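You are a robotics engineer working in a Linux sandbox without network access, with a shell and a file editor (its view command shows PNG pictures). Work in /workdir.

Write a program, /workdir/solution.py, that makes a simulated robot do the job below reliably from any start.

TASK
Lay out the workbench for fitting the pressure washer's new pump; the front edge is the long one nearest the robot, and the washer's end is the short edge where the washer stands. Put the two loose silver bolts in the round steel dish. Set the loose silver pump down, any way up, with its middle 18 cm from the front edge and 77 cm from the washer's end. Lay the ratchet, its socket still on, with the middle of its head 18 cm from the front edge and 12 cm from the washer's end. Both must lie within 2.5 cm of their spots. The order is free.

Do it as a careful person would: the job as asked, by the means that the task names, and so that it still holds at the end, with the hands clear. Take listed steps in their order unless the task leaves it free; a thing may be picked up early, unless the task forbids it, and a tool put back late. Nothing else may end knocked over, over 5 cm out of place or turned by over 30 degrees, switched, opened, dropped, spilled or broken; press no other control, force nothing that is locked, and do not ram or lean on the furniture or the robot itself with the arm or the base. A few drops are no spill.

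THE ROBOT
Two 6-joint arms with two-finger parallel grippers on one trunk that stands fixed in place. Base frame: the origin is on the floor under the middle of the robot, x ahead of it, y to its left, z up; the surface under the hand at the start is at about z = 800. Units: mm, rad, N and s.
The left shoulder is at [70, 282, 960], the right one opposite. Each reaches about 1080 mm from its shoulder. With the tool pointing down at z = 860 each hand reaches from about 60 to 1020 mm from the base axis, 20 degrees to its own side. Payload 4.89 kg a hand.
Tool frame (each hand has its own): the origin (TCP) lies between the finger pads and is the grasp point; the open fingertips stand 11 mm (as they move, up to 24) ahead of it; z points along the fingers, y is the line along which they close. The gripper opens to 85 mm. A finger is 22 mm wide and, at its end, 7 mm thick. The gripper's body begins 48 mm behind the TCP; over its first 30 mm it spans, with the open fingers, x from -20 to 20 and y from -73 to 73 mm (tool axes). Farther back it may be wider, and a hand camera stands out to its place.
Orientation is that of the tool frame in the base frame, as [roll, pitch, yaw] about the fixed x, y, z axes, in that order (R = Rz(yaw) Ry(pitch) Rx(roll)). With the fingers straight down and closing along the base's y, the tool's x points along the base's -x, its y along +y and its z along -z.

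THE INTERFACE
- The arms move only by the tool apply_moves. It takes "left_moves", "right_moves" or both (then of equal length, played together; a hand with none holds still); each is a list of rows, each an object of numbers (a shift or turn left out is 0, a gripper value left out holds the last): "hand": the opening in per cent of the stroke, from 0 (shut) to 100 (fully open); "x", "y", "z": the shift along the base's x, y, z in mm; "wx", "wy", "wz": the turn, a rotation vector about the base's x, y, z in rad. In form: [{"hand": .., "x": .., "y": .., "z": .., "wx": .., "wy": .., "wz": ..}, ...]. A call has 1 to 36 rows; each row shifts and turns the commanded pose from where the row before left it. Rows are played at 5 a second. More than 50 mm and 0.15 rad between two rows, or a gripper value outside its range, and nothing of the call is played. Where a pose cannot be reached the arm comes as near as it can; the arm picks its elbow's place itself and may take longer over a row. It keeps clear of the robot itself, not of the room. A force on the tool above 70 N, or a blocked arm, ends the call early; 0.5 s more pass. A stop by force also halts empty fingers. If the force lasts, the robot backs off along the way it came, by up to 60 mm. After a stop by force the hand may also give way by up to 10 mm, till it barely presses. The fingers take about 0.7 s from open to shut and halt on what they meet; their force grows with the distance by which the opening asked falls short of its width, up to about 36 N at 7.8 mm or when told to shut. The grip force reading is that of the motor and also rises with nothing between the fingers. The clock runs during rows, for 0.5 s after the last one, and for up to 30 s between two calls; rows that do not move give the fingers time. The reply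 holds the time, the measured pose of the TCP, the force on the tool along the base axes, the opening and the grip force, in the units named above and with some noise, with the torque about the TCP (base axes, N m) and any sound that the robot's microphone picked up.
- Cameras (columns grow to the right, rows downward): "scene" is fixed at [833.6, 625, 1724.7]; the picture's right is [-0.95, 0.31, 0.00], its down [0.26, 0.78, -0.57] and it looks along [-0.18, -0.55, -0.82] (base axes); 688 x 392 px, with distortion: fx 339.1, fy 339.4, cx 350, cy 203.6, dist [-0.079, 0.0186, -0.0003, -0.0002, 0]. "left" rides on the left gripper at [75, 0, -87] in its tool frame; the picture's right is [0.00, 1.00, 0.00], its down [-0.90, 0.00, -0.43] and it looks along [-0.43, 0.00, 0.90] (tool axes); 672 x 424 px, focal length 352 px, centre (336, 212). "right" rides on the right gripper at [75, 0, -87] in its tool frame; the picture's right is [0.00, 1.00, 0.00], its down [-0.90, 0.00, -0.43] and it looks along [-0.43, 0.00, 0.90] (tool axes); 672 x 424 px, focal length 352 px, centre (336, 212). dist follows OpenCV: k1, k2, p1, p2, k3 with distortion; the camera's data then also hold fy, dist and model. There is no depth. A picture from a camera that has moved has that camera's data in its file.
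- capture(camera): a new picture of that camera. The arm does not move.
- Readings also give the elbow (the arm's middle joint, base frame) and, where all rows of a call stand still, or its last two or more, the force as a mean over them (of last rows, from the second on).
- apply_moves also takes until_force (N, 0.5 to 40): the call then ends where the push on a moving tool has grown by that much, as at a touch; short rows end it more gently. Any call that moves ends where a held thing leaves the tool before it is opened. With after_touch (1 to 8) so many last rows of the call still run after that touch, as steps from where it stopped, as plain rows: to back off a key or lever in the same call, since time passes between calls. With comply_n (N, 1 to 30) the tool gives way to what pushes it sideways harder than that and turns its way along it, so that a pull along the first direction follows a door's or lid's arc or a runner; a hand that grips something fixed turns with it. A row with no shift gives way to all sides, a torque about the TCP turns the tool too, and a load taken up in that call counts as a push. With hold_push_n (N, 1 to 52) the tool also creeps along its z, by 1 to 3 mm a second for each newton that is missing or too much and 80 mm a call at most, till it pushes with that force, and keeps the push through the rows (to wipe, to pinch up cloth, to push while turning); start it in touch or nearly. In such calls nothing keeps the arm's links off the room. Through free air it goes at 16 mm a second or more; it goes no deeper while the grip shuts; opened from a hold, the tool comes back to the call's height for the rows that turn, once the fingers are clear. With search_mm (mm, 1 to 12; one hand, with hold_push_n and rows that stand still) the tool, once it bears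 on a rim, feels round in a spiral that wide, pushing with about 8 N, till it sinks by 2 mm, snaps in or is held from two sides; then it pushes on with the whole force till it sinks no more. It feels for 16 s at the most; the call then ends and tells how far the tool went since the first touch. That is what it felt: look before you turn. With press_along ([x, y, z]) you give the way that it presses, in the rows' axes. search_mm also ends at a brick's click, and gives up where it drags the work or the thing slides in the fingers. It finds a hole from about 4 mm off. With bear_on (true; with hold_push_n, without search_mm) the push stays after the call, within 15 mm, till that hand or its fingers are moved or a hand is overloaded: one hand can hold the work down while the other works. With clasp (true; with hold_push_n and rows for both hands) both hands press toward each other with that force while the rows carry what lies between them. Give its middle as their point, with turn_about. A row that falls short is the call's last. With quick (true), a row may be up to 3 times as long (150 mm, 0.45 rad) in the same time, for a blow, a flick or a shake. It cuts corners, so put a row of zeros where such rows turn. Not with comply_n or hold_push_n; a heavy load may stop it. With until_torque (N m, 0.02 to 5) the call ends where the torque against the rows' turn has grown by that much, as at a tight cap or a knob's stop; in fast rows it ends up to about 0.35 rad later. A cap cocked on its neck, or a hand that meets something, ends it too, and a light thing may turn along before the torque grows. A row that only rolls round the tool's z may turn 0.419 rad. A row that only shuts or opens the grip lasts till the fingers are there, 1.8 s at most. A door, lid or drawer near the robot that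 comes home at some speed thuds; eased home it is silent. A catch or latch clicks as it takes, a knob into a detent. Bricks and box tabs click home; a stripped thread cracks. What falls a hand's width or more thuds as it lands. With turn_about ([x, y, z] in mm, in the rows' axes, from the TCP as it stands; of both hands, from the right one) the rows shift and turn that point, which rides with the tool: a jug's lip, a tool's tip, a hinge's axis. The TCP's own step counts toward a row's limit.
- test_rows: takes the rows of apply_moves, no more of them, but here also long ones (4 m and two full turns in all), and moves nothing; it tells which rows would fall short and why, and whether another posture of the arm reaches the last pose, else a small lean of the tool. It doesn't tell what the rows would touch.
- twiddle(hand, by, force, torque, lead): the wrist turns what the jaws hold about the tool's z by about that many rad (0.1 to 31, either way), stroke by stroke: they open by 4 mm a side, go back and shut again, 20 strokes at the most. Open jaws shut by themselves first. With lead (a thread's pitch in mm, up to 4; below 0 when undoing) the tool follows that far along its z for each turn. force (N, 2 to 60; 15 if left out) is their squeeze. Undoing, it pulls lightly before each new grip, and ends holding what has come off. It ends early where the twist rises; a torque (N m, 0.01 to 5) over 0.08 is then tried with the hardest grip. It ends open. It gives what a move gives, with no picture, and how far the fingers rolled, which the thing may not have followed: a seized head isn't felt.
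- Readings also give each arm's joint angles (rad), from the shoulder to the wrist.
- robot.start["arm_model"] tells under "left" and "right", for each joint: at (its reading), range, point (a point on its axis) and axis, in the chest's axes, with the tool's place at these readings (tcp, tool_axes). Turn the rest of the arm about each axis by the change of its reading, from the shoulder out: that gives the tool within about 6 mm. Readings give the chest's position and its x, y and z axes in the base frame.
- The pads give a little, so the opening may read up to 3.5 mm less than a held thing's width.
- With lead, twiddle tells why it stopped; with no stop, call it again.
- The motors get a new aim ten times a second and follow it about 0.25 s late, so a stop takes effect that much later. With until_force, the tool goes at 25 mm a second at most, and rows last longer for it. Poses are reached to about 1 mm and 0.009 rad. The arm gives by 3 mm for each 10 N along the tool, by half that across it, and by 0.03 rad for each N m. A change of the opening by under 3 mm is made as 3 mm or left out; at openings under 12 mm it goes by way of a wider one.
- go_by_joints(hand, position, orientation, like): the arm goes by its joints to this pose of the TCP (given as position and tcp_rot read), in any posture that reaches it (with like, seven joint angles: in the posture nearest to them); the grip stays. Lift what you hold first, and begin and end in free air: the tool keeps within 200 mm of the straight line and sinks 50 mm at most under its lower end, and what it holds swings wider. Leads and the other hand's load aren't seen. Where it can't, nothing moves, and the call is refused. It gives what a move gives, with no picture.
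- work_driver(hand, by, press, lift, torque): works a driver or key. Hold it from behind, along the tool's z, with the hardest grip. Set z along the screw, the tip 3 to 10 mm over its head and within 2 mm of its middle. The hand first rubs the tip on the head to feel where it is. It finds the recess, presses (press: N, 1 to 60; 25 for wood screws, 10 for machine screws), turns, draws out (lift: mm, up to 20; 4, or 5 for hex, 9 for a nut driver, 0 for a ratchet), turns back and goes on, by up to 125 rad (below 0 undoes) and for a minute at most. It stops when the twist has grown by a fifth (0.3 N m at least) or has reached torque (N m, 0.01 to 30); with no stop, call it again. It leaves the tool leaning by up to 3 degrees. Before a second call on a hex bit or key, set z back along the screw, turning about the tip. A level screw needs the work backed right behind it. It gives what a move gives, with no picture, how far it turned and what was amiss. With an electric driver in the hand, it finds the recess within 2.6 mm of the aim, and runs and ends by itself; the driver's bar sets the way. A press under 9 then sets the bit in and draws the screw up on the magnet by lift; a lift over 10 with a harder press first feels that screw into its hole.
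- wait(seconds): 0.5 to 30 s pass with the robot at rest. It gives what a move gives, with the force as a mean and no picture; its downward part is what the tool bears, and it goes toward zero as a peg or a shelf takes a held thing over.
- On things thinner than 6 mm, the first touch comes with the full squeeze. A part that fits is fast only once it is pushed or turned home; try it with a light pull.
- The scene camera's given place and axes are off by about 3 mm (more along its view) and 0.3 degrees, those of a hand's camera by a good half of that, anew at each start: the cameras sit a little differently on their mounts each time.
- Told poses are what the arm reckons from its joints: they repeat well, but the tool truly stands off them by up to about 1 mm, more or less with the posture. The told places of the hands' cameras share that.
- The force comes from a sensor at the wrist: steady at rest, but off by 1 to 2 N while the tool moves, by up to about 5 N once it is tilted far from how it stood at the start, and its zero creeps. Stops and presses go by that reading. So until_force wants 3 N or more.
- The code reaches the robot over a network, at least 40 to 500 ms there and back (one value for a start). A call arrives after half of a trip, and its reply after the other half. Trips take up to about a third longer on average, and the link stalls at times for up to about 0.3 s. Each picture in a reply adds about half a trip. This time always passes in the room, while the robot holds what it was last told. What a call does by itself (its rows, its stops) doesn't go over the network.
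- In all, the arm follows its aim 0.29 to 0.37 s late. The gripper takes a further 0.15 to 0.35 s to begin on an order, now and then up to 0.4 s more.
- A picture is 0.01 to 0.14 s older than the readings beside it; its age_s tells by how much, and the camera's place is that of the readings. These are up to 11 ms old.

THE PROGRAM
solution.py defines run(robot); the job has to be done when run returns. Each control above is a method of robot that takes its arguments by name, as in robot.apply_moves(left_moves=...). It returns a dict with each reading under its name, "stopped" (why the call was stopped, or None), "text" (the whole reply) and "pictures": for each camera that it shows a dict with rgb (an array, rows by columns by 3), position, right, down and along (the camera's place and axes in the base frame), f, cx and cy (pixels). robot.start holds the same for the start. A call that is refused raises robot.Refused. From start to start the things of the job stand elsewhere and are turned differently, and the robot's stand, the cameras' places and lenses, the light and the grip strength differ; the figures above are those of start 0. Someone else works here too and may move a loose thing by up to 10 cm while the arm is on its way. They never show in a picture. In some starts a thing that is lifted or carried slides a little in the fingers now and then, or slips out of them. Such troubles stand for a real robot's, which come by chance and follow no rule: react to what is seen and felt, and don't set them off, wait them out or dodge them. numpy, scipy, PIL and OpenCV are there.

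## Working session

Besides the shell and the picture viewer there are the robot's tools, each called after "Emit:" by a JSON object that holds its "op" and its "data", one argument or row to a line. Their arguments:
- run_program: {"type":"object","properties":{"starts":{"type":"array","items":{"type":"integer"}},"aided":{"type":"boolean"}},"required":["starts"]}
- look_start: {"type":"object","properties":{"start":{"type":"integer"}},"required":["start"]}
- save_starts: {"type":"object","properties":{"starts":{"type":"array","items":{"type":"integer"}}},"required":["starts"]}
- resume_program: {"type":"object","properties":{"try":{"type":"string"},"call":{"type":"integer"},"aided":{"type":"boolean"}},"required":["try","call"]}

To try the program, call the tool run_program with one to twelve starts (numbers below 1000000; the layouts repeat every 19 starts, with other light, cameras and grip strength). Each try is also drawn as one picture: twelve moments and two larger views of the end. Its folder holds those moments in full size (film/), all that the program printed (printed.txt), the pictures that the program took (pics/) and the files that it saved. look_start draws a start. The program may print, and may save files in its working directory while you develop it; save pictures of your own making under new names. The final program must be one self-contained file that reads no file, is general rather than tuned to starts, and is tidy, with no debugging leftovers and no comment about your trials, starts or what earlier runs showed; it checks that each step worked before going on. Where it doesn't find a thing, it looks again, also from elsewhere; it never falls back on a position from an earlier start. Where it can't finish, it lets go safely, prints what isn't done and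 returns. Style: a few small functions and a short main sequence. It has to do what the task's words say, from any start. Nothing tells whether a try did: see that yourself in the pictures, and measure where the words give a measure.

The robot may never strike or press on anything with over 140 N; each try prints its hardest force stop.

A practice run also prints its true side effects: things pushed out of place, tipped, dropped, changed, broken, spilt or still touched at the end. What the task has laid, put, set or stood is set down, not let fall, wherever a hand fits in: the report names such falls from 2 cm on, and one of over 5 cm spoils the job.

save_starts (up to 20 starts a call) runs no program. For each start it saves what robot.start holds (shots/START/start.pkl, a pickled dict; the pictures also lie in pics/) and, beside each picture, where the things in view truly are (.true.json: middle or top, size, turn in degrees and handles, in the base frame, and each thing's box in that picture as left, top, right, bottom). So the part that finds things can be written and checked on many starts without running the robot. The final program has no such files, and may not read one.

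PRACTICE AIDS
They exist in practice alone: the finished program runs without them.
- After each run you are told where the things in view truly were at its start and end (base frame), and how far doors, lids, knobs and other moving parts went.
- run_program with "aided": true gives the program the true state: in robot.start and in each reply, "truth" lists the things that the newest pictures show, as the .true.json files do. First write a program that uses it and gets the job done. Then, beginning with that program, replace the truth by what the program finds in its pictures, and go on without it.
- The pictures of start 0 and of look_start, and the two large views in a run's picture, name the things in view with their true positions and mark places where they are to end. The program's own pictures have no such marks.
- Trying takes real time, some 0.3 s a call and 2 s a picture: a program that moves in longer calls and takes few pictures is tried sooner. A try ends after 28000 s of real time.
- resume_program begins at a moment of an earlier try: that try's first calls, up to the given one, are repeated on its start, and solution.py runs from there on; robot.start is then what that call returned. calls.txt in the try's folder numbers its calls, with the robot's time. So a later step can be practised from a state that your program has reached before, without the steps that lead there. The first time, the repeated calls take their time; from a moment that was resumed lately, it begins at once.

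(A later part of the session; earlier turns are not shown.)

Emit:
{"op": "run_program", "data": {
  "starts": [21121,42231,63341,84451,105561,126671,147781,223344,556677,870123,345678,901234]
}}

```text
start 21121: the program ran to its end; ended at 301 s after 121 calls; force stops 0; side effects: none; picture: runs/020_start21121/film.png
truly, at the start (base frame, mm): pump bolt middle [845.0, 287.0, 806.0], turned -138.0 degrees; steel parts dish middle [632.0, -7.0, 821.0], turned -86.0 degrees; pump bolt middle [932.0, 317.0, 806.0], turned 30.0 degrees; new pump middle [671.0, -206.0, 869.0], turned -86.0 degrees; workbench top [882.0, -324.0, 800.0], turned -90.0 degrees; ratchet middle [990.0, 274.0, 813.0], turned -126.0 degrees; new pump drive sleeve middle [675.0, -197.0, 921.0], turned to 35.0 degrees (shut 0.0, open 360.0); new pump soap barb middle [639.0, -129.0, 855.0], slid to 0.0 (shut 0.0, open 0.0); new pump inlet nut middle [583.0, -244.0, 820.0], turned to 18.7 degrees (shut 0.0, open 360.0); hose coupler middle [943.0, 246.0, 1169.0], turned -135.0 degrees; right washer wheel middle [885.0, -14.0, 953.0], turned to 0.0 degrees (shut 0.0, open 360.0); socket middle [928.0, 219.0, 817.0], turned -126.0 degrees
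truly, at the end (base frame, mm): pump bolt middle [654.0, -8.0, 820.0], turned -136.0 degrees; steel parts dish middle [632.0, -7.0, 821.0], turned -86.0 degrees; pump bolt middle [622.0, -40.0, 820.0], turned 34.0 degrees; new pump middle [654.0, -343.0, 868.0], turned -86.0 degrees; workbench top [882.0, -324.0, 800.0], turned -90.0 degrees; ratchet middle [711.0, 347.0, 813.0], turned -149.0 degrees; new pump drive sleeve middle [665.0, -331.0, 919.0], turned to 35.0 degrees (shut 0.0, open 360.0); ratchet reverse lever middle [666.0, 303.0, 817.0], turned to -25.0 degrees (shut -25.0, open 25.0); socket middle [632.0, 320.0, 817.0], turned -149.0 degrees; hose coupler middle [943.0, 246.0, 1169.0], turned -135.0 degrees; new pump inlet nut middle [561.0, -383.0, 832.0], turned to 30.8 degrees (shut 0.0, open 360.0); right washer wheel middle [885.0, -14.0, 953.0], turned to 0.0 degrees (shut 0.0, open 360.0); extension bar middle [752.0, -550.0, 807.0], turned 2.0 degrees; fuel tank middle [1020.0, 128.0, 1192.0], slid to -0.0 (shut 0.0, open 0.0); spanner middle [600.0, -600.0, 804.0], turned -90.0 degrees; old pump inlet nut middle [1016.0, 153.0, 876.0], turned to -0.0 degrees (shut 0.0, open 360.0)
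truly, parts that move: new pump drive sleeve turns from 0 (shut) to 360 (open) degrees: 35 at the start, 35 to 35 on the way, 35 at the end; new pump soap barb slides from 0 (shut) to 0 (open) mm: 0 at the start, 0 to 0 on the way, 0 at the end; new pump inlet nut turns from 0 (shut) to 360 (open) degrees: 18.7 at the start, 18.7 to 30.8 on the way, 30.8 at the end; right washer wheel turns from 0 (shut) to 360 (open) degrees: 0 at the start, 0 to 0 on the way, 0 at the end; fuel tank slides from 0 (shut) to 0 (open) mm: -0 at the start, -0 to -0 on the way, -0 at the end; old pump inlet nut turns from 0 (shut) to 360 (open) degrees: -0 at the start, -0 to -0 on the way, -0 at the end; engine switch turns from 0 (shut) to 90 (open) degrees: 0 at the start, 0 to 0 on the way, 0 at the end; left washer wheel turns from 0 (shut) to 360 (open) degrees: 0 at the start, 0 to 0 on the way, 0 at the end
The workbench is laid out.

start 42231: the program ran to its end; ended at 294 s after 120 calls; force stops 0; side effects: none; picture: runs/020_start42231/film.png
truly, at the start (base frame, mm): pump bolt middle [795.0, 238.0, 806.0], turned -138.0 degrees; steel parts dish middle [568.0, -14.0, 821.0], turned 100.0 degrees; pump bolt middle [882.0, 267.0, 806.0], turned 30.0 degrees; new pump middle [540.0, -197.0, 869.0], turned -86.0 degrees; workbench top [832.0, -374.0, 800.0], turned -90.0 degrees; ratchet middle [940.0, 224.0, 813.0], turned -126.0 degrees; new pump drive sleeve middle [544.0, -188.0, 921.0], turned to 35.0 degrees (shut 0.0, open 360.0); new pump soap barb middle [508.0, -120.0, 855.0], slid to 0.0 (shut 0.0, open 0.0); new pump inlet nut middle [452.0, -235.0, 820.0], turned to 18.7 degrees (shut 0.0, open 360.0); hose coupler middle [893.0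, 196.0, 1169.0], turned -135.0 degrees; right washer wheel middle [835.0, -64.0, 953.0], turned to 0.0 degrees (shut 0.0, open 360.0); socket middle [815.0, -370.0, 813.0], turned -115.0 degrees
truly, at the end (base frame, mm): pump bolt middle [593.0, -13.0, 820.0], turned -136.0 degrees; steel parts dish middle [568.0, -14.0, 821.0], turned 100.0 degrees; pump bolt middle [559.0, -36.0, 820.0], turned 34.0 degrees; new pump middle [605.0, -393.0, 868.0], turned -83.0 degrees; workbench top [832.0, -374.0, 800.0], turned -90.0 degrees; ratchet middle [659.0, 295.0, 813.0], turned -149.0 degrees; new pump drive sleeve middle [614.0, -380.0, 919.0], turned to 35.0 degrees (shut 0.0, open 360.0); ratchet reverse lever middle [614.0, 251.0, 817.0], turned to -25.0 degrees (shut -25.0, open 25.0); socket middle [581.0, 268.0, 817.0], turned -149.0 degrees; hose coupler middle [893.0, 196.0, 1169.0], turned -135.0 degrees; new pump inlet nut middle [513.0, -436.0, 832.0], turned to 31.5 degrees (shut 0.0, open 360.0); right washer wheel middle [835.0, -64.0, 953.0], turned to 0.0 degrees (shut 0.0, open 360.0); extension bar middle [702.0, -600.0, 807.0], turned 2.0 degrees; fuel tank middle [970.0, 78.0, 1192.0], slid to -0.0 (shut 0.0, open 0.0); spanner middle [550.0, -650.0, 804.0], turned -90.0 degrees; old pump inlet nut middle [966.0, 103.0, 876.0], turned to -0.0 degrees (shut 0.0, open 360.0)
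truly, parts that move: new pump drive sleeve turns from 0 (shut) to 360 (open) degrees: 35 at the start, 35 to 35 on the way, 35 at the end; new pump soap barb slides from 0 (shut) to 0 (open) mm: 0 at the start, 0 to 0 on the way, 0 at the end; new pump inlet nut turns from 0 (shut) to 360 (open) degrees: 18.7 at the start, 18.7 to 31.5 on the way, 31.5 at the end; right washer wheel turns from 0 (shut) to 360 (open) degrees: 0 at the start, 0 to 0 on the way, 0 at the end; fuel tank slides from 0 (shut) to 0 (open) mm: -0 at the start, -0 to -0 on the way, -0 at the end; old pump inlet nut turns from 0 (shut) to 360 (open) degrees: -0 at the start, -0 to -0 on the way, -0 at the end; left washer wheel turns from 0 (shut) to 360 (open) degrees: 0 at the start, 0 to 0 on the way, 0 at the end; choke lever turns from -25 (shut) to 25 (open) degrees: 25 at the start, 25 to 25 on the way, 25 at the end
The workbench is laid out.

start 63341: the program ran to its end; ended at 309 s after 121 calls; force stops 0; side effects: none; picture: runs/020_start63341/film.png
truly, at the start (base frame, mm): pump bolt middle [845.0, 387.0, 806.0], turned -138.0 degrees; steel parts dish middle [623.0, 130.0, 821.0], turned 99.0 degrees; pump bolt middle [932.0, 417.0, 806.0], turned 30.0 degrees; new pump middle [595.0, -106.0, 869.0], turned -86.0 degrees; workbench top [882.0, -224.0, 800.0], turned -90.0 degrees; ratchet middle [990.0, 374.0, 813.0], turned -126.0 degrees; new pump drive sleeve middle [599.0, -97.0, 921.0], turned to 35.0 degrees (shut 0.0, open 360.0); socket middle [865.0, -220.0, 813.0], turned -115.0 degrees; socket middle [869.0, -256.0, 813.0], turned -95.0 degrees; right washer wheel middle [885.0, 86.0, 953.0], turned to 0.0 degrees (shut 0.0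, open 360.0); socket middle [865.0, -292.0, 813.0], turned -75.0 degrees; extension bar middle [752.0, -450.0, 807.0], turned 2.0 degrees; hose coupler middle [943.0, 346.0, 1169.0], turned -135.0 degrees; spanner middle [600.0, -500.0, 804.0], turned -90.0 degrees
truly, at the end (base frame, mm): pump bolt middle [644.0, 132.0, 820.0], turned -136.0 degrees; steel parts dish middle [623.0, 130.0, 821.0], turned 99.0 degrees; pump bolt middle [612.0, 106.0, 820.0], turned 34.0 degrees; new pump middle [653.0, -249.0, 868.0], turned -84.0 degrees; workbench top [882.0, -224.0, 800.0], turned -90.0 degrees; ratchet middle [718.0, 436.0, 813.0], turned -154.0 degrees; new pump drive sleeve middle [662.0, -236.0, 919.0], turned to 35.0 degrees (shut 0.0, open 360.0); ratchet reverse lever middle [670.0, 396.0, 817.0], turned to -25.0 degrees (shut -25.0, open 25.0); socket middle [638.0, 416.0, 817.0], turned -154.0 degrees; hose coupler middle [943.0, 346.0, 1169.0], turned -135.0 degrees; new pump inlet nut middle [560.0, -292.0, 832.0], turned to 30.7 degrees (shut 0.0, open 360.0); right washer wheel middle [885.0, 86.0, 953.0], turned to 0.0 degrees (shut 0.0, open 360.0); fuel tank middle [1020.0, 228.0, 1192.0], slid to -0.0 (shut 0.0, open 0.0); extension bar middle [752.0, -450.0, 807.0], turned 2.0 degrees; old pump inlet nut middle [1016.0, 253.0, 876.0], turned to -0.0 degrees (shut 0.0, open 360.0); spanner middle [600.0, -500.0, 804.0], turned -90.0 degrees
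truly, parts that move: new pump drive sleeve turns from 0 (shut) to 360 (open) degrees: 35 at the start, 35 to 35 on the way, 35 at the end; right washer wheel turns from 0 (shut) to 360 (open) degrees: 0 at the start, 0 to 0 on the way, 0 at the end; fuel tank slides from 0 (shut) to 0 (open) mm: -0 at the start, -0 to -0 on the way, -0 at the end; new pump soap barb slides from 0 (shut) to 0 (open) mm: 0 at the start, 0 to 0 on the way, 0 at the end; new pump inlet nut turns from 0 (shut) to 360 (open) degrees: 18.8 at the start, 18.8 to 30.7 on the way, 30.7 at the end; old pump inlet nut turns from 0 (shut) to 360 (open) degrees: -0 at the start, -0 to -0 on the way, -0 at the end; left washer wheel turns from 0 (shut) to 360 (open) degrees: 0 at the start, 0 to 0 on the way, 0 at the end; ratchet reverse lever turns from -25 (shut) to 25 (open) degrees: -25 at the start, -25 to -25 on the way, -25 at the end
The workbench is laid out.

start 84451: the program ran to its end; ended at 331 s after 121 calls; force stops 0; side effects: none; picture: runs/020_start84451/film.png
truly, at the start (base frame, mm): pump bolt middle [795.0, 238.0, 806.0], turned -138.0 degrees; steel parts dish middle [486.0, 27.0, 821.0], turned -157.0 degrees; pump bolt middle [882.0, 267.0, 806.0], turned 30.0 degrees; new pump middle [531.0, -176.0, 869.0], turned -86.0 degrees; workbench top [832.0, -374.0, 800.0], turned -90.0 degrees; ratchet middle [940.0, 224.0, 813.0], turned -126.0 degrees; new pump drive sleeve middle [535.0, -167.0, 921.0], turned to 35.0 degrees (shut 0.0, open 360.0); new pump soap barb middle [499.0, -99.0, 855.0], slid to 0.0 (shut 0.0, open 0.0); new pump inlet nut middle [443.0, -214.0, 820.0], turned to 18.7 degrees (shut 0.0, open 360.0); hose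 coupler middle [893.0, 196.0, 1169.0], turned -135.0 degrees; right washer wheel middle [835.0, -64.0, 953.0], turned to 0.0 degrees (shut 0.0, open 360.0); fuel tank middle [970.0, 78.0, 1192.0], slid to -0.0 (shut 0.0, open 0.0)
truly, at the end (base frame, mm): pump bolt middle [510.0, 29.0, 820.0], turned -136.0 degrees; steel parts dish middle [486.0, 27.0, 821.0], turned -157.0 degrees; pump bolt middle [476.0, 5.0, 820.0], turned 34.0 degrees; new pump middle [604.0, -392.0, 868.0], turned -84.0 degrees; workbench top [832.0, -374.0, 800.0], turned -90.0 degrees; ratchet middle [657.0, 287.0, 813.0], turned -154.0 degrees; new pump drive sleeve middle [613.0, -380.0, 919.0], turned to 35.0 degrees (shut 0.0, open 360.0); ratchet reverse lever middle [609.0, 248.0, 817.0], turned to -25.0 degrees (shut -25.0, open 25.0); socket middle [577.0, 267.0, 817.0], turned -154.0 degrees; hose coupler middle [893.0, 196.0, 1169.0], turned -135.0 degrees; new pump inlet nut middle [511.0, -434.0, 832.0], turned to 31.2 degrees (shut 0.0, open 360.0); right washer wheel middle [835.0, -64.0, 953.0], turned to 0.0 degrees (shut 0.0, open 360.0); extension bar middle [702.0, -600.0, 807.0], turned 2.0 degrees; fuel tank middle [970.0, 78.0, 1192.0], slid to -0.0 (shut 0.0, open 0.0); spanner middle [550.0, -650.0, 804.0], turned -90.0 degrees; socket middle [815.0, -442.0, 813.0], turned -75.0 degrees
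truly, parts that move: new pump drive sleeve turns from 0 (shut) to 360 (open) degrees: 35 at the start, 35 to 35 on the way, 35 at the end; new pump soap barb slides from 0 (shut) to 0 (open) mm: 0 at the start, 0 to 0 on the way, 0 at the end; new pump inlet nut turns from 0 (shut) to 360 (open) degrees: 18.7 at the start, 18.7 to 31.2 on the way, 31.2 at the end; right washer wheel turns from 0 (shut) to 360 (open) degrees: 0 at the start, 0 to 0 on the way, 0 at the end; fuel tank slides from 0 (shut) to 0 (open) mm: -0 at the start, -0 to -0 on the way, -0 at the end; ratchet reverse lever turns from -25 (shut) to 25 (open) degrees: -25 at the start, -25 to -25 on the way, -25 at the end; old pump inlet nut turns from 0 (shut) to 360 (open) degrees: -0 at the start, -0 to -0 on the way, -0 at the end; left washer wheel turns from 0 (shut) to 360 (open) degrees: 0 at the start, 0 to 0 on the way, 0 at the end
The workbench is laid out.

start 105561: the program ran to its end; ended at 323 s after 121 calls; force stops 0; side effects: none; picture: runs/020_start105561/film.png
truly, at the start (base frame, mm): pump bolt middle [845.0, 287.0, 806.0], turned -138.0 degrees; steel parts dish middle [552.0, 28.0, 821.0], turned 51.0 degrees; pump bolt middle [932.0, 317.0, 806.0], turned 30.0 degrees; new pump middle [607.0, -178.0, 869.0], turned -86.0 degrees; workbench top [882.0, -324.0, 800.0], turned -90.0 degrees; ratchet middle [990.0, 274.0, 813.0], turned -126.0 degrees; new pump drive sleeve middle [610.0, -169.0, 921.0], turned to 35.0 degrees (shut 0.0, open 360.0); new pump inlet nut middle [519.0, -216.0, 820.0], turned to 18.7 degrees (shut 0.0, open 360.0); right washer wheel middle [885.0, -14.0, 953.0], turned to 0.0 degrees (shut 0.0, open 360.0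); hose coupler middle [943.0, 246.0, 1169.0], turned -135.0 degrees; socket middle [865.0, -320.0, 813.0], turned -115.0 degrees; socket middle [869.0, -356.0, 813.0], turned -95.0 degrees; extension bar middle [752.0, -550.0, 807.0], turned 2.0 degrees; socket middle [928.0, 219.0, 817.0], turned -126.0 degrees
truly, at the end (base frame, mm): pump bolt middle [575.0, 31.0, 820.0], turned -136.0 degrees; steel parts dish middle [552.0, 28.0, 821.0], turned 51.0 degrees; pump bolt middle [541.0, 7.0, 820.0], turned 34.0 degrees; new pump middle [645.0, -355.0, 869.0], turned -87.0 degrees; workbench top [882.0, -324.0, 800.0], turned -90.0 degrees; ratchet middle [712.0, 339.0, 813.0], turned -154.0 degrees; new pump drive sleeve middle [649.0, -347.0, 922.0], turned to 35.0 degrees (shut 0.0, open 360.0); ratchet reverse lever middle [664.0, 299.0, 817.0], turned to -25.0 degrees (shut -25.0, open 25.0); socket middle [632.0, 319.0, 817.0], turned -154.0 degrees; hose coupler middle [943.0, 246.0, 1169.0], turned -135.0 degrees; new pump inlet nut middle [557.0, -391.0, 818.0], turned to 31.2 degrees (shut 0.0, open 360.0); right washer wheel middle [885.0, -14.0, 953.0], turned to 0.0 degrees (shut 0.0, open 360.0); extension bar middle [752.0, -550.0, 807.0], turned 2.0 degrees; fuel tank middle [1020.0, 128.0, 1192.0], slid to -0.0 (shut 0.0, open 0.0); spanner middle [600.0, -600.0, 804.0], turned -90.0 degrees; socket middle [865.0, -392.0, 813.0], turned -75.0 degrees
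truly, parts that move: new pump drive sleeve turns from 0 (shut) to 360 (open) degrees: 35 at the start, 35 to 35 on the way, 35 at the end; new pump inlet nut turns from 0 (shut) to 360 (open) degrees: 18.7 at the start, 18.7 to 31.2 on the way, 31.2 at the end; right washer wheel turns from 0 (shut) to 360 (open) degrees: 0 at the start, 0 to 0 on the way, 0 at the end; fuel tank slides from 0 (shut) to 0 (open) mm: -0 at the start, -0 to -0 on the way, -0 at the end; new pump soap barb slides from 0 (shut) to 0 (open) mm: 0 at the start, 0 to 0 on the way, 0 at the end; left washer wheel turns from 0 (shut) to 360 (open) degrees: 0 at the start, 0 to 0 on the way, 0 at the end; choke lever turns from -25 (shut) to 25 (open) degrees: 25 at the start, 25 to 25 on the way, 25 at the end; fuel valve turns from -25 (shut) to 25 (open) degrees: -25 at the start, -25 to -25 on the way, -25 at the end
The workbench is laid out.

start 126671: the program ran to its end; ended at 309 s after 121 calls; force stops 0; side effects: none; picture: runs/020_start126671/film.png
truly, at the start (base frame, mm): pump bolt middle [795.0, 238.0, 806.0], turned -138.0 degrees; steel parts dish middle [503.0, -23.0, 821.0], turned -18.0 degrees; pump bolt middle [882.0, 267.0, 806.0], turned 30.0 degrees; new pump middle [514.0, -263.0, 869.0], turned -86.0 degrees; workbench top [832.0, -374.0, 800.0], turned -90.0 degrees; ratchet middle [940.0, 224.0, 813.0], turned -126.0 degrees; new pump drive sleeve middle [517.0, -254.0, 921.0], turned to 35.0 degrees (shut 0.0, open 360.0); socket middle [815.0, -370.0, 813.0], turned -115.0 degrees; socket middle [819.0, -406.0, 813.0], turned -95.0 degrees; socket middle [815.0, -442.0, 813.0], turned -75.0 degrees; extension bar middle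 [702.0, -600.0, 807.0], turned 2.0 degrees; socket middle [819.0, -478.0, 813.0], turned -55.0 degrees; spanner middle [550.0, -650.0, 804.0], turned -90.0 degrees; hose coupler middle [893.0, 196.0, 1169.0], turned -135.0 degrees; right washer wheel middle [835.0, -64.0, 953.0], turned to 0.0 degrees (shut 0.0, open 360.0); socket middle [878.0, 169.0, 817.0], turned -126.0 degrees
truly, at the end (base frame, mm): pump bolt middle [522.0, -19.0, 820.0], turned -136.0 degrees; steel parts dish middle [503.0, -23.0, 821.0], turned -18.0 degrees; pump bolt middle [489.0, -44.0, 820.0], turned 34.0 degrees; new pump middle [592.0, -398.0, 869.0], turned -87.0 degrees; workbench top [832.0, -374.0, 800.0], turned -90.0 degrees; ratchet middle [664.0, 291.0, 813.0], turned -154.0 degrees; new pump drive sleeve middle [595.0, -390.0, 922.0], turned to 35.0 degrees (shut 0.0, open 360.0); ratchet reverse lever middle [615.0, 251.0, 817.0], turned to -25.0 degrees (shut -25.0, open 25.0); socket middle [583.0, 271.0, 817.0], turned -154.0 degrees; hose coupler middle [893.0, 196.0, 1169.0], turned -135.0 degrees; new pump inlet nut middle [504.0, -435.0, 818.0], turned to 30.8 degrees (shut 0.0, open 360.0); right washer wheel middle [835.0, -64.0, 953.0], turned to 0.0 degrees (shut 0.0, open 360.0); fuel tank middle [970.0, 78.0, 1192.0], slid to -0.0 (shut 0.0, open 0.0); extension bar middle [702.0, -600.0, 807.0], turned 2.0 degrees; spanner middle [550.0, -650.0, 804.0], turned -90.0 degrees; old pump inlet nut middle [966.0, 103.0, 876.0], turned to -0.0 degrees (shut 0.0, open 360.0)
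truly, parts that move: new pump drive sleeve turns from 0 (shut) to 360 (open) degrees: 35 at the start, 35 to 35 on the way, 35 at the end; right washer wheel turns from 0 (shut) to 360 (open) degrees: 0 at the start, 0 to 0 on the way, 0 at the end; fuel tank slides from 0 (shut) to 0 (open) mm: -0 at the start, -0 to -0 on the way, -0 at the end; new pump soap barb slides from 0 (shut) to 0 (open) mm: 0 at the start, 0 to 0 on the way, 0 at the end; new pump inlet nut turns from 0 (shut) to 360 (open) degrees: 18.7 at the start, 18.7 to 30.8 on the way, 30.8 at the end; old pump inlet nut turns from 0 (shut) to 360 (open) degrees: -0 at the start, -0 to -0 on the way, -0 at the end; left washer wheel turns from 0 (shut) to 360 (open) degrees: 0 at the start, 0 to 0 on the way, 0 at the end; choke lever turns from -25 (shut) to 25 (open) degrees: 25 at the start, 25 to 25 on the way, 25 at the end
The workbench is laid out.

start 147781: the program ran to its end; ended at 304 s after 119 calls; force stops 0; side effects: none; picture: runs/020_start147781/film.png
truly, at the start (base frame, mm): pump bolt middle [845.0, 287.0, 806.0], turned -138.0 degrees; steel parts dish middle [607.0, 69.0, 821.0], turned 23.0 degrees; pump bolt middle [932.0, 317.0, 806.0], turned 30.0 degrees; new pump middle [559.0, -127.0, 869.0], turned -86.0 degrees; workbench top [882.0, -324.0, 800.0], turned -90.0 degrees; ratchet middle [990.0, 274.0, 813.0], turned -126.0 degrees; new pump drive sleeve middle [563.0, -118.0, 921.0], turned to 35.0 degrees (shut 0.0, open 360.0); new pump inlet nut middle [471.0, -165.0, 820.0], turned to 17.9 degrees (shut 0.0, open 360.0); new pump soap barb middle [527.0, -50.0, 855.0], slid to 0.0 (shut 0.0, open 0.0); hose coupler middle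 [943.0, 246.0, 1169.0], turned -135.0 degrees; right washer wheel middle [885.0, -14.0, 953.0], turned to 0.0 degrees (shut 0.0, open 360.0)
truly, at the end (base frame, mm): pump bolt middle [632.0, 70.0, 820.0], turned -137.0 degrees; steel parts dish middle [607.0, 69.0, 821.0], turned 23.0 degrees; pump bolt middle [597.0, 48.0, 820.0], turned 34.0 degrees; new pump middle [653.0, -346.0, 868.0], turned -82.0 degrees; workbench top [882.0, -324.0, 800.0], turned -90.0 degrees; ratchet middle [705.0, 344.0, 813.0], turned -149.0 degrees; new pump drive sleeve middle [662.0, -333.0, 919.0], turned to 35.0 degrees (shut 0.0, open 360.0); ratchet reverse lever middle [660.0, 300.0, 817.0], turned to -25.0 degrees (shut -25.0, open 25.0); socket middle [626.0, 317.0, 817.0], turned -149.0 degrees; hose coupler middle [943.0, 246.0, 1169.0], turned -135.0 degrees; new pump inlet nut middle [562.0, -391.0, 832.0], turned to 31.1 degrees (shut 0.0, open 360.0); right washer wheel middle [885.0, -14.0, 953.0], turned to 0.0 degrees (shut 0.0, open 360.0); extension bar middle [752.0, -550.0, 807.0], turned 2.0 degrees; fuel tank middle [1020.0, 128.0, 1192.0], slid to -0.0 (shut 0.0, open 0.0); spanner middle [600.0, -600.0, 804.0], turned -90.0 degrees; old pump inlet nut middle [1016.0, 153.0, 876.0], turned to -0.0 degrees (shut 0.0, open 360.0)
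truly, parts that move: new pump drive sleeve turns from 0 (shut) to 360 (open) degrees: 35 at the start, 35 to 35 on the way, 35 at the end; new pump inlet nut turns from 0 (shut) to 360 (open) degrees: 17.9 at the start, 17.7 to 31.1 on the way, 31.1 at the end; new pump soap barb slides from 0 (shut) to 0 (open) mm: 0 at the start, 0 to 0 on the way, 0 at the end; right washer wheel turns from 0 (shut) to 360 (open) degrees: 0 at the start, 0 to 0 on the way, 0 at the end; fuel tank slides from 0 (shut) to 0 (open) mm: -0 at the start, -0 to -0 on the way, -0 at the end; old pump inlet nut turns from 0 (shut) to 360 (open) degrees: -0 at the start, -0 to -0 on the way, -0 at the end; ratchet reverse lever turns from -25 (shut) to 25 (open) degrees: -25 at the start, -25 to -25 on the way, -25 at the end; left washer wheel turns from 0 (shut) to 360 (open) degrees: 0 at the start, 0 to 0 on the way, 0 at the end
The workbench is laid out.

start 223344: the program ran to its end; ended at 322 s after 122 calls; force stops 0; side effects: none; picture: runs/020_start223344/film.png
truly, at the start (base frame, mm): pump bolt middle [845.0, 287.0, 806.0], turned -138.0 degrees; steel parts dish middle [607.0, 69.0, 821.0], turned 23.0 degrees; pump bolt middle [932.0, 317.0, 806.0], turned 30.0 degrees; new pump middle [559.0, -127.0, 869.0], turned -86.0 degrees; workbench top [882.0, -324.0, 800.0], turned -90.0 degrees; ratchet middle [990.0, 274.0, 813.0], turned -126.0 degrees; new pump drive sleeve middle [563.0, -118.0, 921.0], turned to 35.0 degrees (shut 0.0, open 360.0); right washer wheel middle [885.0, -14.0, 953.0], turned to 0.0 degrees (shut 0.0, open 360.0); hose coupler middle [943.0, 246.0, 1169.0], turned -135.0 degrees; socket middle [865.0, -320.0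, 813.0], turned -115.0 degrees; socket middle [869.0, -356.0, 813.0], turned -95.0 degrees; socket middle [865.0, -392.0, 813.0], turned -75.0 degrees; socket middle [869.0, -428.0, 813.0], turned -55.0 degrees; socket middle [928.0, 219.0, 817.0], turned -126.0 degrees
truly, at the end (base frame, mm): pump bolt middle [625.0, 69.0, 820.0], turned -136.0 degrees; steel parts dish middle [607.0, 69.0, 821.0], turned 23.0 degrees; pump bolt middle [594.0, 46.0, 820.0], turned 34.0 degrees; new pump middle [653.0, -349.0, 868.0], turned -84.0 degrees; workbench top [882.0, -324.0, 800.0], turned -90.0 degrees; ratchet middle [712.0, 337.0, 813.0], turned -154.0 degrees; new pump drive sleeve middle [663.0, -336.0, 919.0], turned to 35.0 degrees (shut 0.0, open 360.0); ratchet reverse lever middle [664.0, 298.0, 817.0], turned to -25.0 degrees (shut -25.0, open 25.0); socket middle [632.0, 318.0, 817.0], turned -154.0 degrees; hose coupler middle [943.0, 246.0, 1169.0], turned -135.0 degrees; new pump inlet nut middle [561.0, -391.0, 832.0], turned to 31.0 degrees (shut 0.0, open 360.0); right washer wheel middle [885.0, -14.0, 953.0], turned to 0.0 degrees (shut 0.0, open 360.0); fuel tank middle [1020.0, 128.0, 1192.0], slid to -0.0 (shut 0.0, open 0.0); extension bar middle [752.0, -550.0, 807.0], turned 2.0 degrees; spanner middle [600.0, -600.0, 804.0], turned -90.0 degrees; socket middle [865.0, -392.0, 813.0], turned -75.0 degrees
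truly, parts that move: new pump drive sleeve turns from 0 (shut) to 360 (open) degrees: 35 at the start, 35 to 35 on the way, 35 at the end; right washer wheel turns from 0 (shut) to 360 (open) degrees: 0 at the start, 0 to 0 on the way, 0 at the end; new pump inlet nut turns from 0 (shut) to 360 (open) degrees: 17.9 at the start, 17.9 to 31 on the way, 31 at the end; fuel tank slides from 0 (shut) to 0 (open) mm: -0 at the start, -0 to -0 on the way, -0 at the end; new pump soap barb slides from 0 (shut) to 0 (open) mm: 0 at the start, 0 to 0 on the way, 0 at the end; left washer wheel turns from 0 (shut) to 360 (open) degrees: 0 at the start, 0 to 0 on the way, 0 at the end; choke lever turns from -25 (shut) to 25 (open) degrees: 25 at the start, 25 to 25 on the way, 25 at the end; fuel valve turns from -25 (shut) to 25 (open) degrees: -25 at the start, -25 to -25 on the way, -25 at the end
The workbench is laid out.

start 556677: the program ran to its end; ended at 317 s after 122 calls; force stops 0; side effects: none; picture: runs/020_start556677/film.png
truly, at the start (base frame, mm): pump bolt middle [795.0, 238.0, 806.0], turned -138.0 degrees; steel parts dish middle [486.0, 27.0, 821.0], turned -157.0 degrees; pump bolt middle [882.0, 267.0, 806.0], turned 30.0 degrees; new pump middle [531.0, -176.0, 869.0], turned -86.0 degrees; workbench top [832.0, -374.0, 800.0], turned -90.0 degrees; ratchet middle [940.0, 224.0, 813.0], turned -126.0 degrees; new pump drive sleeve middle [535.0, -167.0, 921.0], turned to 35.0 degrees (shut 0.0, open 360.0); new pump soap barb middle [499.0, -99.0, 855.0], slid to 0.0 (shut 0.0, open 0.0); new pump inlet nut middle [443.0, -214.0, 820.0], turned to 18.7 degrees (shut 0.0, open 360.0); hose coupler middle [893.0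, 196.0, 1169.0], turned -135.0 degrees; right washer wheel middle [835.0, -64.0, 953.0], turned to 0.0 degrees (shut 0.0, open 360.0); socket middle [878.0, 169.0, 817.0], turned -126.0 degrees
truly, at the end (base frame, mm): pump bolt middle [510.0, 29.0, 820.0], turned -135.0 degrees; steel parts dish middle [486.0, 27.0, 821.0], turned -157.0 degrees; pump bolt middle [476.0, 4.0, 820.0], turned 34.0 degrees; new pump middle [597.0, -403.0, 869.0], turned -88.0 degrees; workbench top [832.0, -374.0, 800.0], turned -90.0 degrees; ratchet middle [658.0, 294.0, 813.0], turned -148.0 degrees; new pump drive sleeve middle [601.0, -394.0, 921.0], turned to 35.0 degrees (shut 0.0, open 360.0); ratchet reverse lever middle [614.0, 250.0, 817.0], turned to -25.0 degrees (shut -25.0, open 25.0); socket middle [580.0, 266.0, 817.0], turned -148.0 degrees; hose coupler middle [893.0, 196.0, 1169.0], turned -135.0 degrees; new pump inlet nut middle [508.0, -438.0, 820.0], turned to 31.2 degrees (shut 0.0, open 360.0); right washer wheel middle [835.0, -64.0, 953.0], turned to 0.0 degrees (shut 0.0, open 360.0); extension bar middle [702.0, -600.0, 807.0], turned 2.0 degrees; fuel tank middle [970.0, 78.0, 1192.0], slid to -0.0 (shut 0.0, open 0.0); spanner middle [550.0, -650.0, 804.0], turned -90.0 degrees; socket middle [815.0, -442.0, 813.0], turned -75.0 degrees
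truly, parts that move: new pump drive sleeve turns from 0 (shut) to 360 (open) degrees: 35 at the start, 35 to 35 on the way, 35 at the end; new pump soap barb slides from 0 (shut) to 0 (open) mm: 0 at the start, 0 to 0 on the way, 0 at the end; new pump inlet nut turns from 0 (shut) to 360 (open) degrees: 18.7 at the start, 18.7 to 31.2 on the way, 31.2 at the end; right washer wheel turns from 0 (shut) to 360 (open) degrees: 0 at the start, 0 to 0 on the way, 0 at the end; fuel tank slides from 0 (shut) to 0 (open) mm: -0 at the start, -0 to -0 on the way, -0 at the end; left washer wheel turns from 0 (shut) to 360 (open) degrees: 0 at the start, 0 to 0 on the way, 0 at the end; choke lever turns from -25 (shut) to 25 (open) degrees: 25 at the start, 25 to 25 on the way, 25 at the end; fuel valve turns from -25 (shut) to 25 (open) degrees: -25 at the start, -25 to -25 on the way, -25 at the end
The workbench is laid out.

start 870123: the program ran to its end; ended at 319 s after 120 calls; force stops 0; side effects: none; picture: runs/020_start870123/film.png
truly, at the start (base frame, mm): pump bolt middle [845.0, 287.0, 806.0], turned -138.0 degrees; steel parts dish middle [607.0, 69.0, 821.0], turned 23.0 degrees; pump bolt middle [932.0, 317.0, 806.0], turned 30.0 degrees; new pump middle [559.0, -127.0, 869.0], turned -86.0 degrees; workbench top [882.0, -324.0, 800.0], turned -90.0 degrees; ratchet middle [990.0, 274.0, 813.0], turned -126.0 degrees; new pump drive sleeve middle [563.0, -118.0, 921.0], turned to 35.0 degrees (shut 0.0, open 360.0); new pump inlet nut middle [471.0, -165.0, 820.0], turned to 17.9 degrees (shut 0.0, open 360.0); new pump soap barb middle [527.0, -50.0, 855.0], slid to 0.0 (shut 0.0, open 0.0); hose coupler middle [943.0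, 246.0, 1169.0], turned -135.0 degrees; right washer wheel middle [885.0, -14.0, 953.0], turned to 0.0 degrees (shut 0.0, open 360.0); socket middle [928.0, 219.0, 817.0], turned -126.0 degrees; fuel tank middle [1020.0, 128.0, 1192.0], slid to -0.0 (shut 0.0, open 0.0)
truly, at the end (base frame, mm): pump bolt middle [631.0, 68.0, 820.0], turned -136.0 degrees; steel parts dish middle [607.0, 69.0, 821.0], turned 23.0 degrees; pump bolt middle [598.0, 45.0, 820.0], turned 33.0 degrees; new pump middle [652.0, -343.0, 868.0], turned -84.0 degrees; workbench top [882.0, -324.0, 800.0], turned -90.0 degrees; ratchet middle [713.0, 338.0, 813.0], turned -154.0 degrees; new pump drive sleeve middle [662.0, -331.0, 919.0], turned to 35.0 degrees (shut 0.0, open 360.0); ratchet reverse lever middle [664.0, 298.0, 817.0], turned to -25.0 degrees (shut -25.0, open 25.0); socket middle [632.0, 318.0, 817.0], turned -154.0 degrees; hose coupler middle [943.0, 246.0, 1169.0], turned -135.0 degrees; new pump inlet nut middle [560.0, -385.0, 832.0], turned to 31.3 degrees (shut 0.0, open 360.0); right washer wheel middle [885.0, -14.0, 953.0], turned to 0.0 degrees (shut 0.0, open 360.0); fuel tank middle [1020.0, 128.0, 1192.0], slid to -0.0 (shut 0.0, open 0.0); extension bar middle [752.0, -550.0, 807.0], turned 2.0 degrees; spanner middle [600.0, -600.0, 804.0], turned -90.0 degrees; socket middle [865.0, -392.0, 813.0], turned -75.0 degrees
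truly, parts that move: new pump drive sleeve turns from 0 (shut) to 360 (open) degrees: 35 at the start, 35 to 35 on the way, 35 at the end; new pump inlet nut turns from 0 (shut) to 360 (open) degrees: 17.9 at the start, 17.9 to 31.3 on the way, 31.3 at the end; new pump soap barb slides from 0 (shut) to 0 (open) mm: 0 at the start, 0 to 0 on the way, 0 at the end; right washer wheel turns from 0 (shut) to 360 (open) degrees: 0 at the start, 0 to 0 on the way, 0 at the end; fuel tank slides from 0 (shut) to 0 (open) mm: -0 at the start, -0 to -0 on the way, -0 at the end; left washer wheel turns from 0 (shut) to 360 (open) degrees: 0 at the start, 0 to 0 on the way, 0 at the end; choke lever turns from -25 (shut) to 25 (open) degrees: 25 at the start, 25 to 25 on the way, 25 at the end; fuel valve turns from -25 (shut) to 25 (open) degrees: -25 at the start, -25 to -25 on the way, -25 at the end
The workbench is laid out.

start 345678: the program ran to its end; ended at 312 s after 120 calls; force stops 0; side effects: none; picture: runs/020_start345678/film.png
truly, at the start (base frame, mm): pump bolt middle [795.0, 238.0, 806.0], turned -138.0 degrees; steel parts dish middle [524.0, 21.0, 821.0], turned -21.0 degrees; pump bolt middle [882.0, 267.0, 806.0], turned 30.0 degrees; new pump middle [621.0, -256.0, 869.0], turned -86.0 degrees; workbench top [832.0, -374.0, 800.0], turned -90.0 degrees; ratchet middle [940.0, 224.0, 813.0], turned -126.0 degrees; new pump drive sleeve middle [624.0, -247.0, 921.0], turned to 35.0 degrees (shut 0.0, open 360.0); new pump inlet nut middle [533.0, -294.0, 820.0], turned to 18.7 degrees (shut 0.0, open 360.0); hose coupler middle [893.0, 196.0, 1169.0], turned -135.0 degrees; right washer wheel middle [835.0, -64.0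, 953.0], turned to 0.0 degrees (shut 0.0, open 360.0); socket middle [878.0, 169.0, 817.0], turned -126.0 degrees; socket middle [815.0, -370.0, 813.0], turned -115.0 degrees; fuel tank middle [970.0, 78.0, 1192.0], slid to -0.0 (shut 0.0, open 0.0)
truly, at the end (base frame, mm): pump bolt middle [547.0, 24.0, 820.0], turned -136.0 degrees; steel parts dish middle [524.0, 21.0, 821.0], turned -21.0 degrees; pump bolt middle [514.0, -2.0, 820.0], turned 33.0 degrees; new pump middle [596.0, -399.0, 869.0], turned -89.0 degrees; workbench top [832.0, -374.0, 800.0], turned -90.0 degrees; ratchet middle [660.0, 297.0, 813.0], turned -149.0 degrees; new pump drive sleeve middle [599.0, -391.0, 922.0], turned to 35.0 degrees (shut 0.0, open 360.0); ratchet reverse lever middle [615.0, 253.0, 817.0], turned to -25.0 degrees (shut -25.0, open 25.0); socket middle [582.0, 270.0, 817.0], turned -149.0 degrees; hose coupler middle [893.0, 196.0, 1169.0], turned -135.0 degrees; new pump inlet nut middle [506.0, -432.0, 818.0], turned to 31.5 degrees (shut 0.0, open 360.0); right washer wheel middle [835.0, -64.0, 953.0], turned to 0.0 degrees (shut 0.0, open 360.0); extension bar middle [702.0, -600.0, 807.0], turned 2.0 degrees; fuel tank middle [970.0, 78.0, 1192.0], slid to -0.0 (shut 0.0, open 0.0); spanner middle [550.0, -650.0, 804.0], turned -90.0 degrees; socket middle [815.0, -442.0, 813.0], turned -75.0 degrees
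truly, parts that move: new pump drive sleeve turns from 0 (shut) to 360 (open) degrees: 35 at the start, 35 to 35 on the way, 35 at the end; new pump inlet nut turns from 0 (shut) to 360 (open) degrees: 18.7 at the start, 18.7 to 31.5 on the way, 31.5 at the end; right washer wheel turns from 0 (shut) to 360 (open) degrees: 0 at the start, 0 to 0 on the way, 0 at the end; fuel tank slides from 0 (shut) to 0 (open) mm: -0 at the start, -0 to -0 on the way, -0 at the end; engine switch turns from 0 (shut) to 90 (open) degrees: 0 at the start, 0 to 0 on the way, 0 at the end; new pump soap barb slides from 0 (shut) to 0 (open) mm: 0 at the start, 0 to 0 on the way, 0 at the end; left washer wheel turns from 0 (shut) to 360 (open) degrees: 0 at the start, 0 to 0 on the way, 0 at the end; ratchet reverse lever turns from -25 (shut) to 25 (open) degrees: -25 at the start, -25 to -25 on the way, -25 at the end
The workbench is laid out.

start 901234: the program ran to its end; ended at 310 s after 121 calls; force stops 0; side effects: none; picture: runs/020_start901234/film.png
truly, at the start (base frame, mm): pump bolt middle [845.0, 287.0, 806.0], turned -138.0 degrees; steel parts dish middle [595.0, 18.0, 821.0], turned -109.0 degrees; pump bolt middle [932.0, 317.0, 806.0], turned 30.0 degrees; new pump middle [593.0, -195.0, 869.0], turned -86.0 degrees; workbench top [882.0, -324.0, 800.0], turned -90.0 degrees; ratchet middle [990.0, 274.0, 813.0], turned -126.0 degrees; new pump drive sleeve middle [596.0, -186.0, 921.0], turned to 35.0 degrees (shut 0.0, open 360.0); new pump soap barb middle [561.0, -118.0, 855.0], slid to 0.0 (shut 0.0, open 0.0); new pump inlet nut middle [505.0, -233.0, 820.0], turned to 18.8 degrees (shut 0.0, open 360.0); hose coupler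 middle [943.0, 246.0, 1169.0], turned -135.0 degrees
truly, at the end (base frame, mm): pump bolt middle [618.0, 17.0, 820.0], turned -135.0 degrees; steel parts dish middle [595.0, 18.0, 821.0], turned -109.0 degrees; pump bolt middle [586.0, -7.0, 820.0], turned 34.0 degrees; new pump middle [652.0, -347.0, 868.0], turned -84.0 degrees; workbench top [882.0, -324.0, 800.0], turned -90.0 degrees; ratchet middle [707.0, 342.0, 813.0], turned -149.0 degrees; new pump drive sleeve middle [662.0, -335.0, 919.0], turned to 35.0 degrees (shut 0.0, open 360.0); ratchet reverse lever middle [662.0, 299.0, 817.0], turned to -25.0 degrees (shut -25.0, open 25.0); socket middle [628.0, 316.0, 817.0], turned -149.0 degrees; hose coupler middle [943.0, 246.0, 1169.0], turned -135.0 degrees; new pump inlet nut middle [560.0, -389.0, 832.0], turned to 31.3 degrees (shut 0.0, open 360.0); right washer wheel middle [885.0, -14.0, 953.0], turned to 0.0 degrees (shut 0.0, open 360.0); extension bar middle [752.0, -550.0, 807.0], turned 2.0 degrees; fuel tank middle [1020.0, 128.0, 1192.0], slid to -0.0 (shut 0.0, open 0.0); spanner middle [600.0, -600.0, 804.0], turned -90.0 degrees; old pump inlet nut middle [1016.0, 153.0, 876.0], turned to -0.0 degrees (shut 0.0, open 360.0)
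truly, parts that move: new pump drive sleeve turns from 0 (shut) to 360 (open) degrees: 35 at the start, 35 to 35 on the way, 35 at the end; new pump soap barb slides from 0 (shut) to 0 (open) mm: 0 at the start, 0 to 0 on the way, 0 at the end; new pump inlet nut turns from 0 (shut) to 360 (open) degrees: 18.8 at the start, 18.8 to 31.3 on the way, 31.3 at the end; right washer wheel turns from 0 (shut) to 360 (open) degrees: 0 at the start, 0 to 0 on the way, 0 at the end; fuel tank slides from 0 (shut) to 0 (open) mm: -0 at the start, -0 to -0 on the way, -0 at the end; old pump inlet nut turns from 0 (shut) to 360 (open) degrees: -0 at the start, -0 to -0 on the way, -0 at the end; left engine lug slides from 0 (shut) to 0 (open) mm: 0 at the start, 0 to 0 on the way, 0 at the end; ratchet reverse lever turns from -25 (shut) to 25 (open) degrees: -25 at the start, -25 to -25 on the way, -25 at the end
The workbench is laid out.
```

View /workdir/runs/020_start901234/film.png

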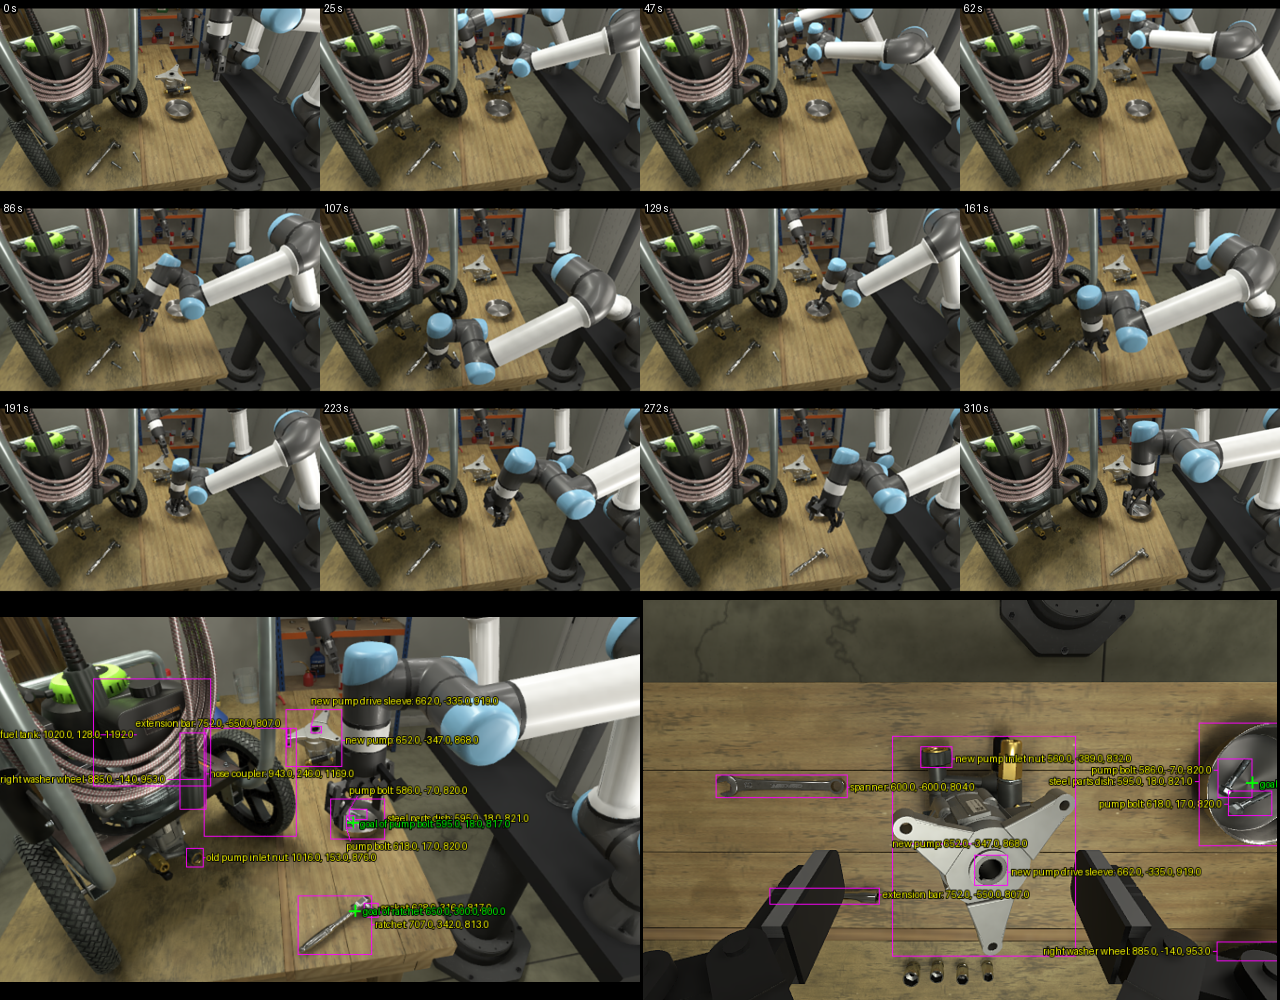

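```bash
cd /workdir; cmp solution.py dev/final_a.py && echo same; grep -n -E "open\(|pickle|truth|INJECT|sleep" solution.py; tail -35 solution.py; cat runs/019_*/printed.txt runs/020_*/printed.txt | sort | uniq -c
```

```text
same


def attempt(cell, step):
    """Run a step; returns its result, or the trouble that cut it short."""
    try:
        return step(cell)
    except (Setback, cell.robot.Refused) as trouble:
        print(f"{step.__name__}: {trouble}")
        return trouble


def carry_out(cell, job):
    """Work at a job till it is seen to be done, letting go safely after each setback."""
    for _ in range(ATTEMPTS):
        outcome = attempt(cell, job)
        if outcome is True:
            return True
        attempt(cell, let_go)
        if isinstance(outcome, NotFound):
            break
    return False


def clear_hands(cell):
    for side in BOTH:
        stand_by(cell, side)


def run(robot):
    cell, undone = Cell(robot), list(JOBS)
    if carry_out(cell, survey_bench):
        for _ in range(2):    # the second round checks that all still holds, and mends what doesn't
            undone = [name for name, job in JOBS.items() if not carry_out(cell, job)]
        attempt(cell, clear_hands)
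    print("Not done: " + "; ".join(undone) if undone else "The workbench is laid out.")
     24 The workbench is laid out.
```

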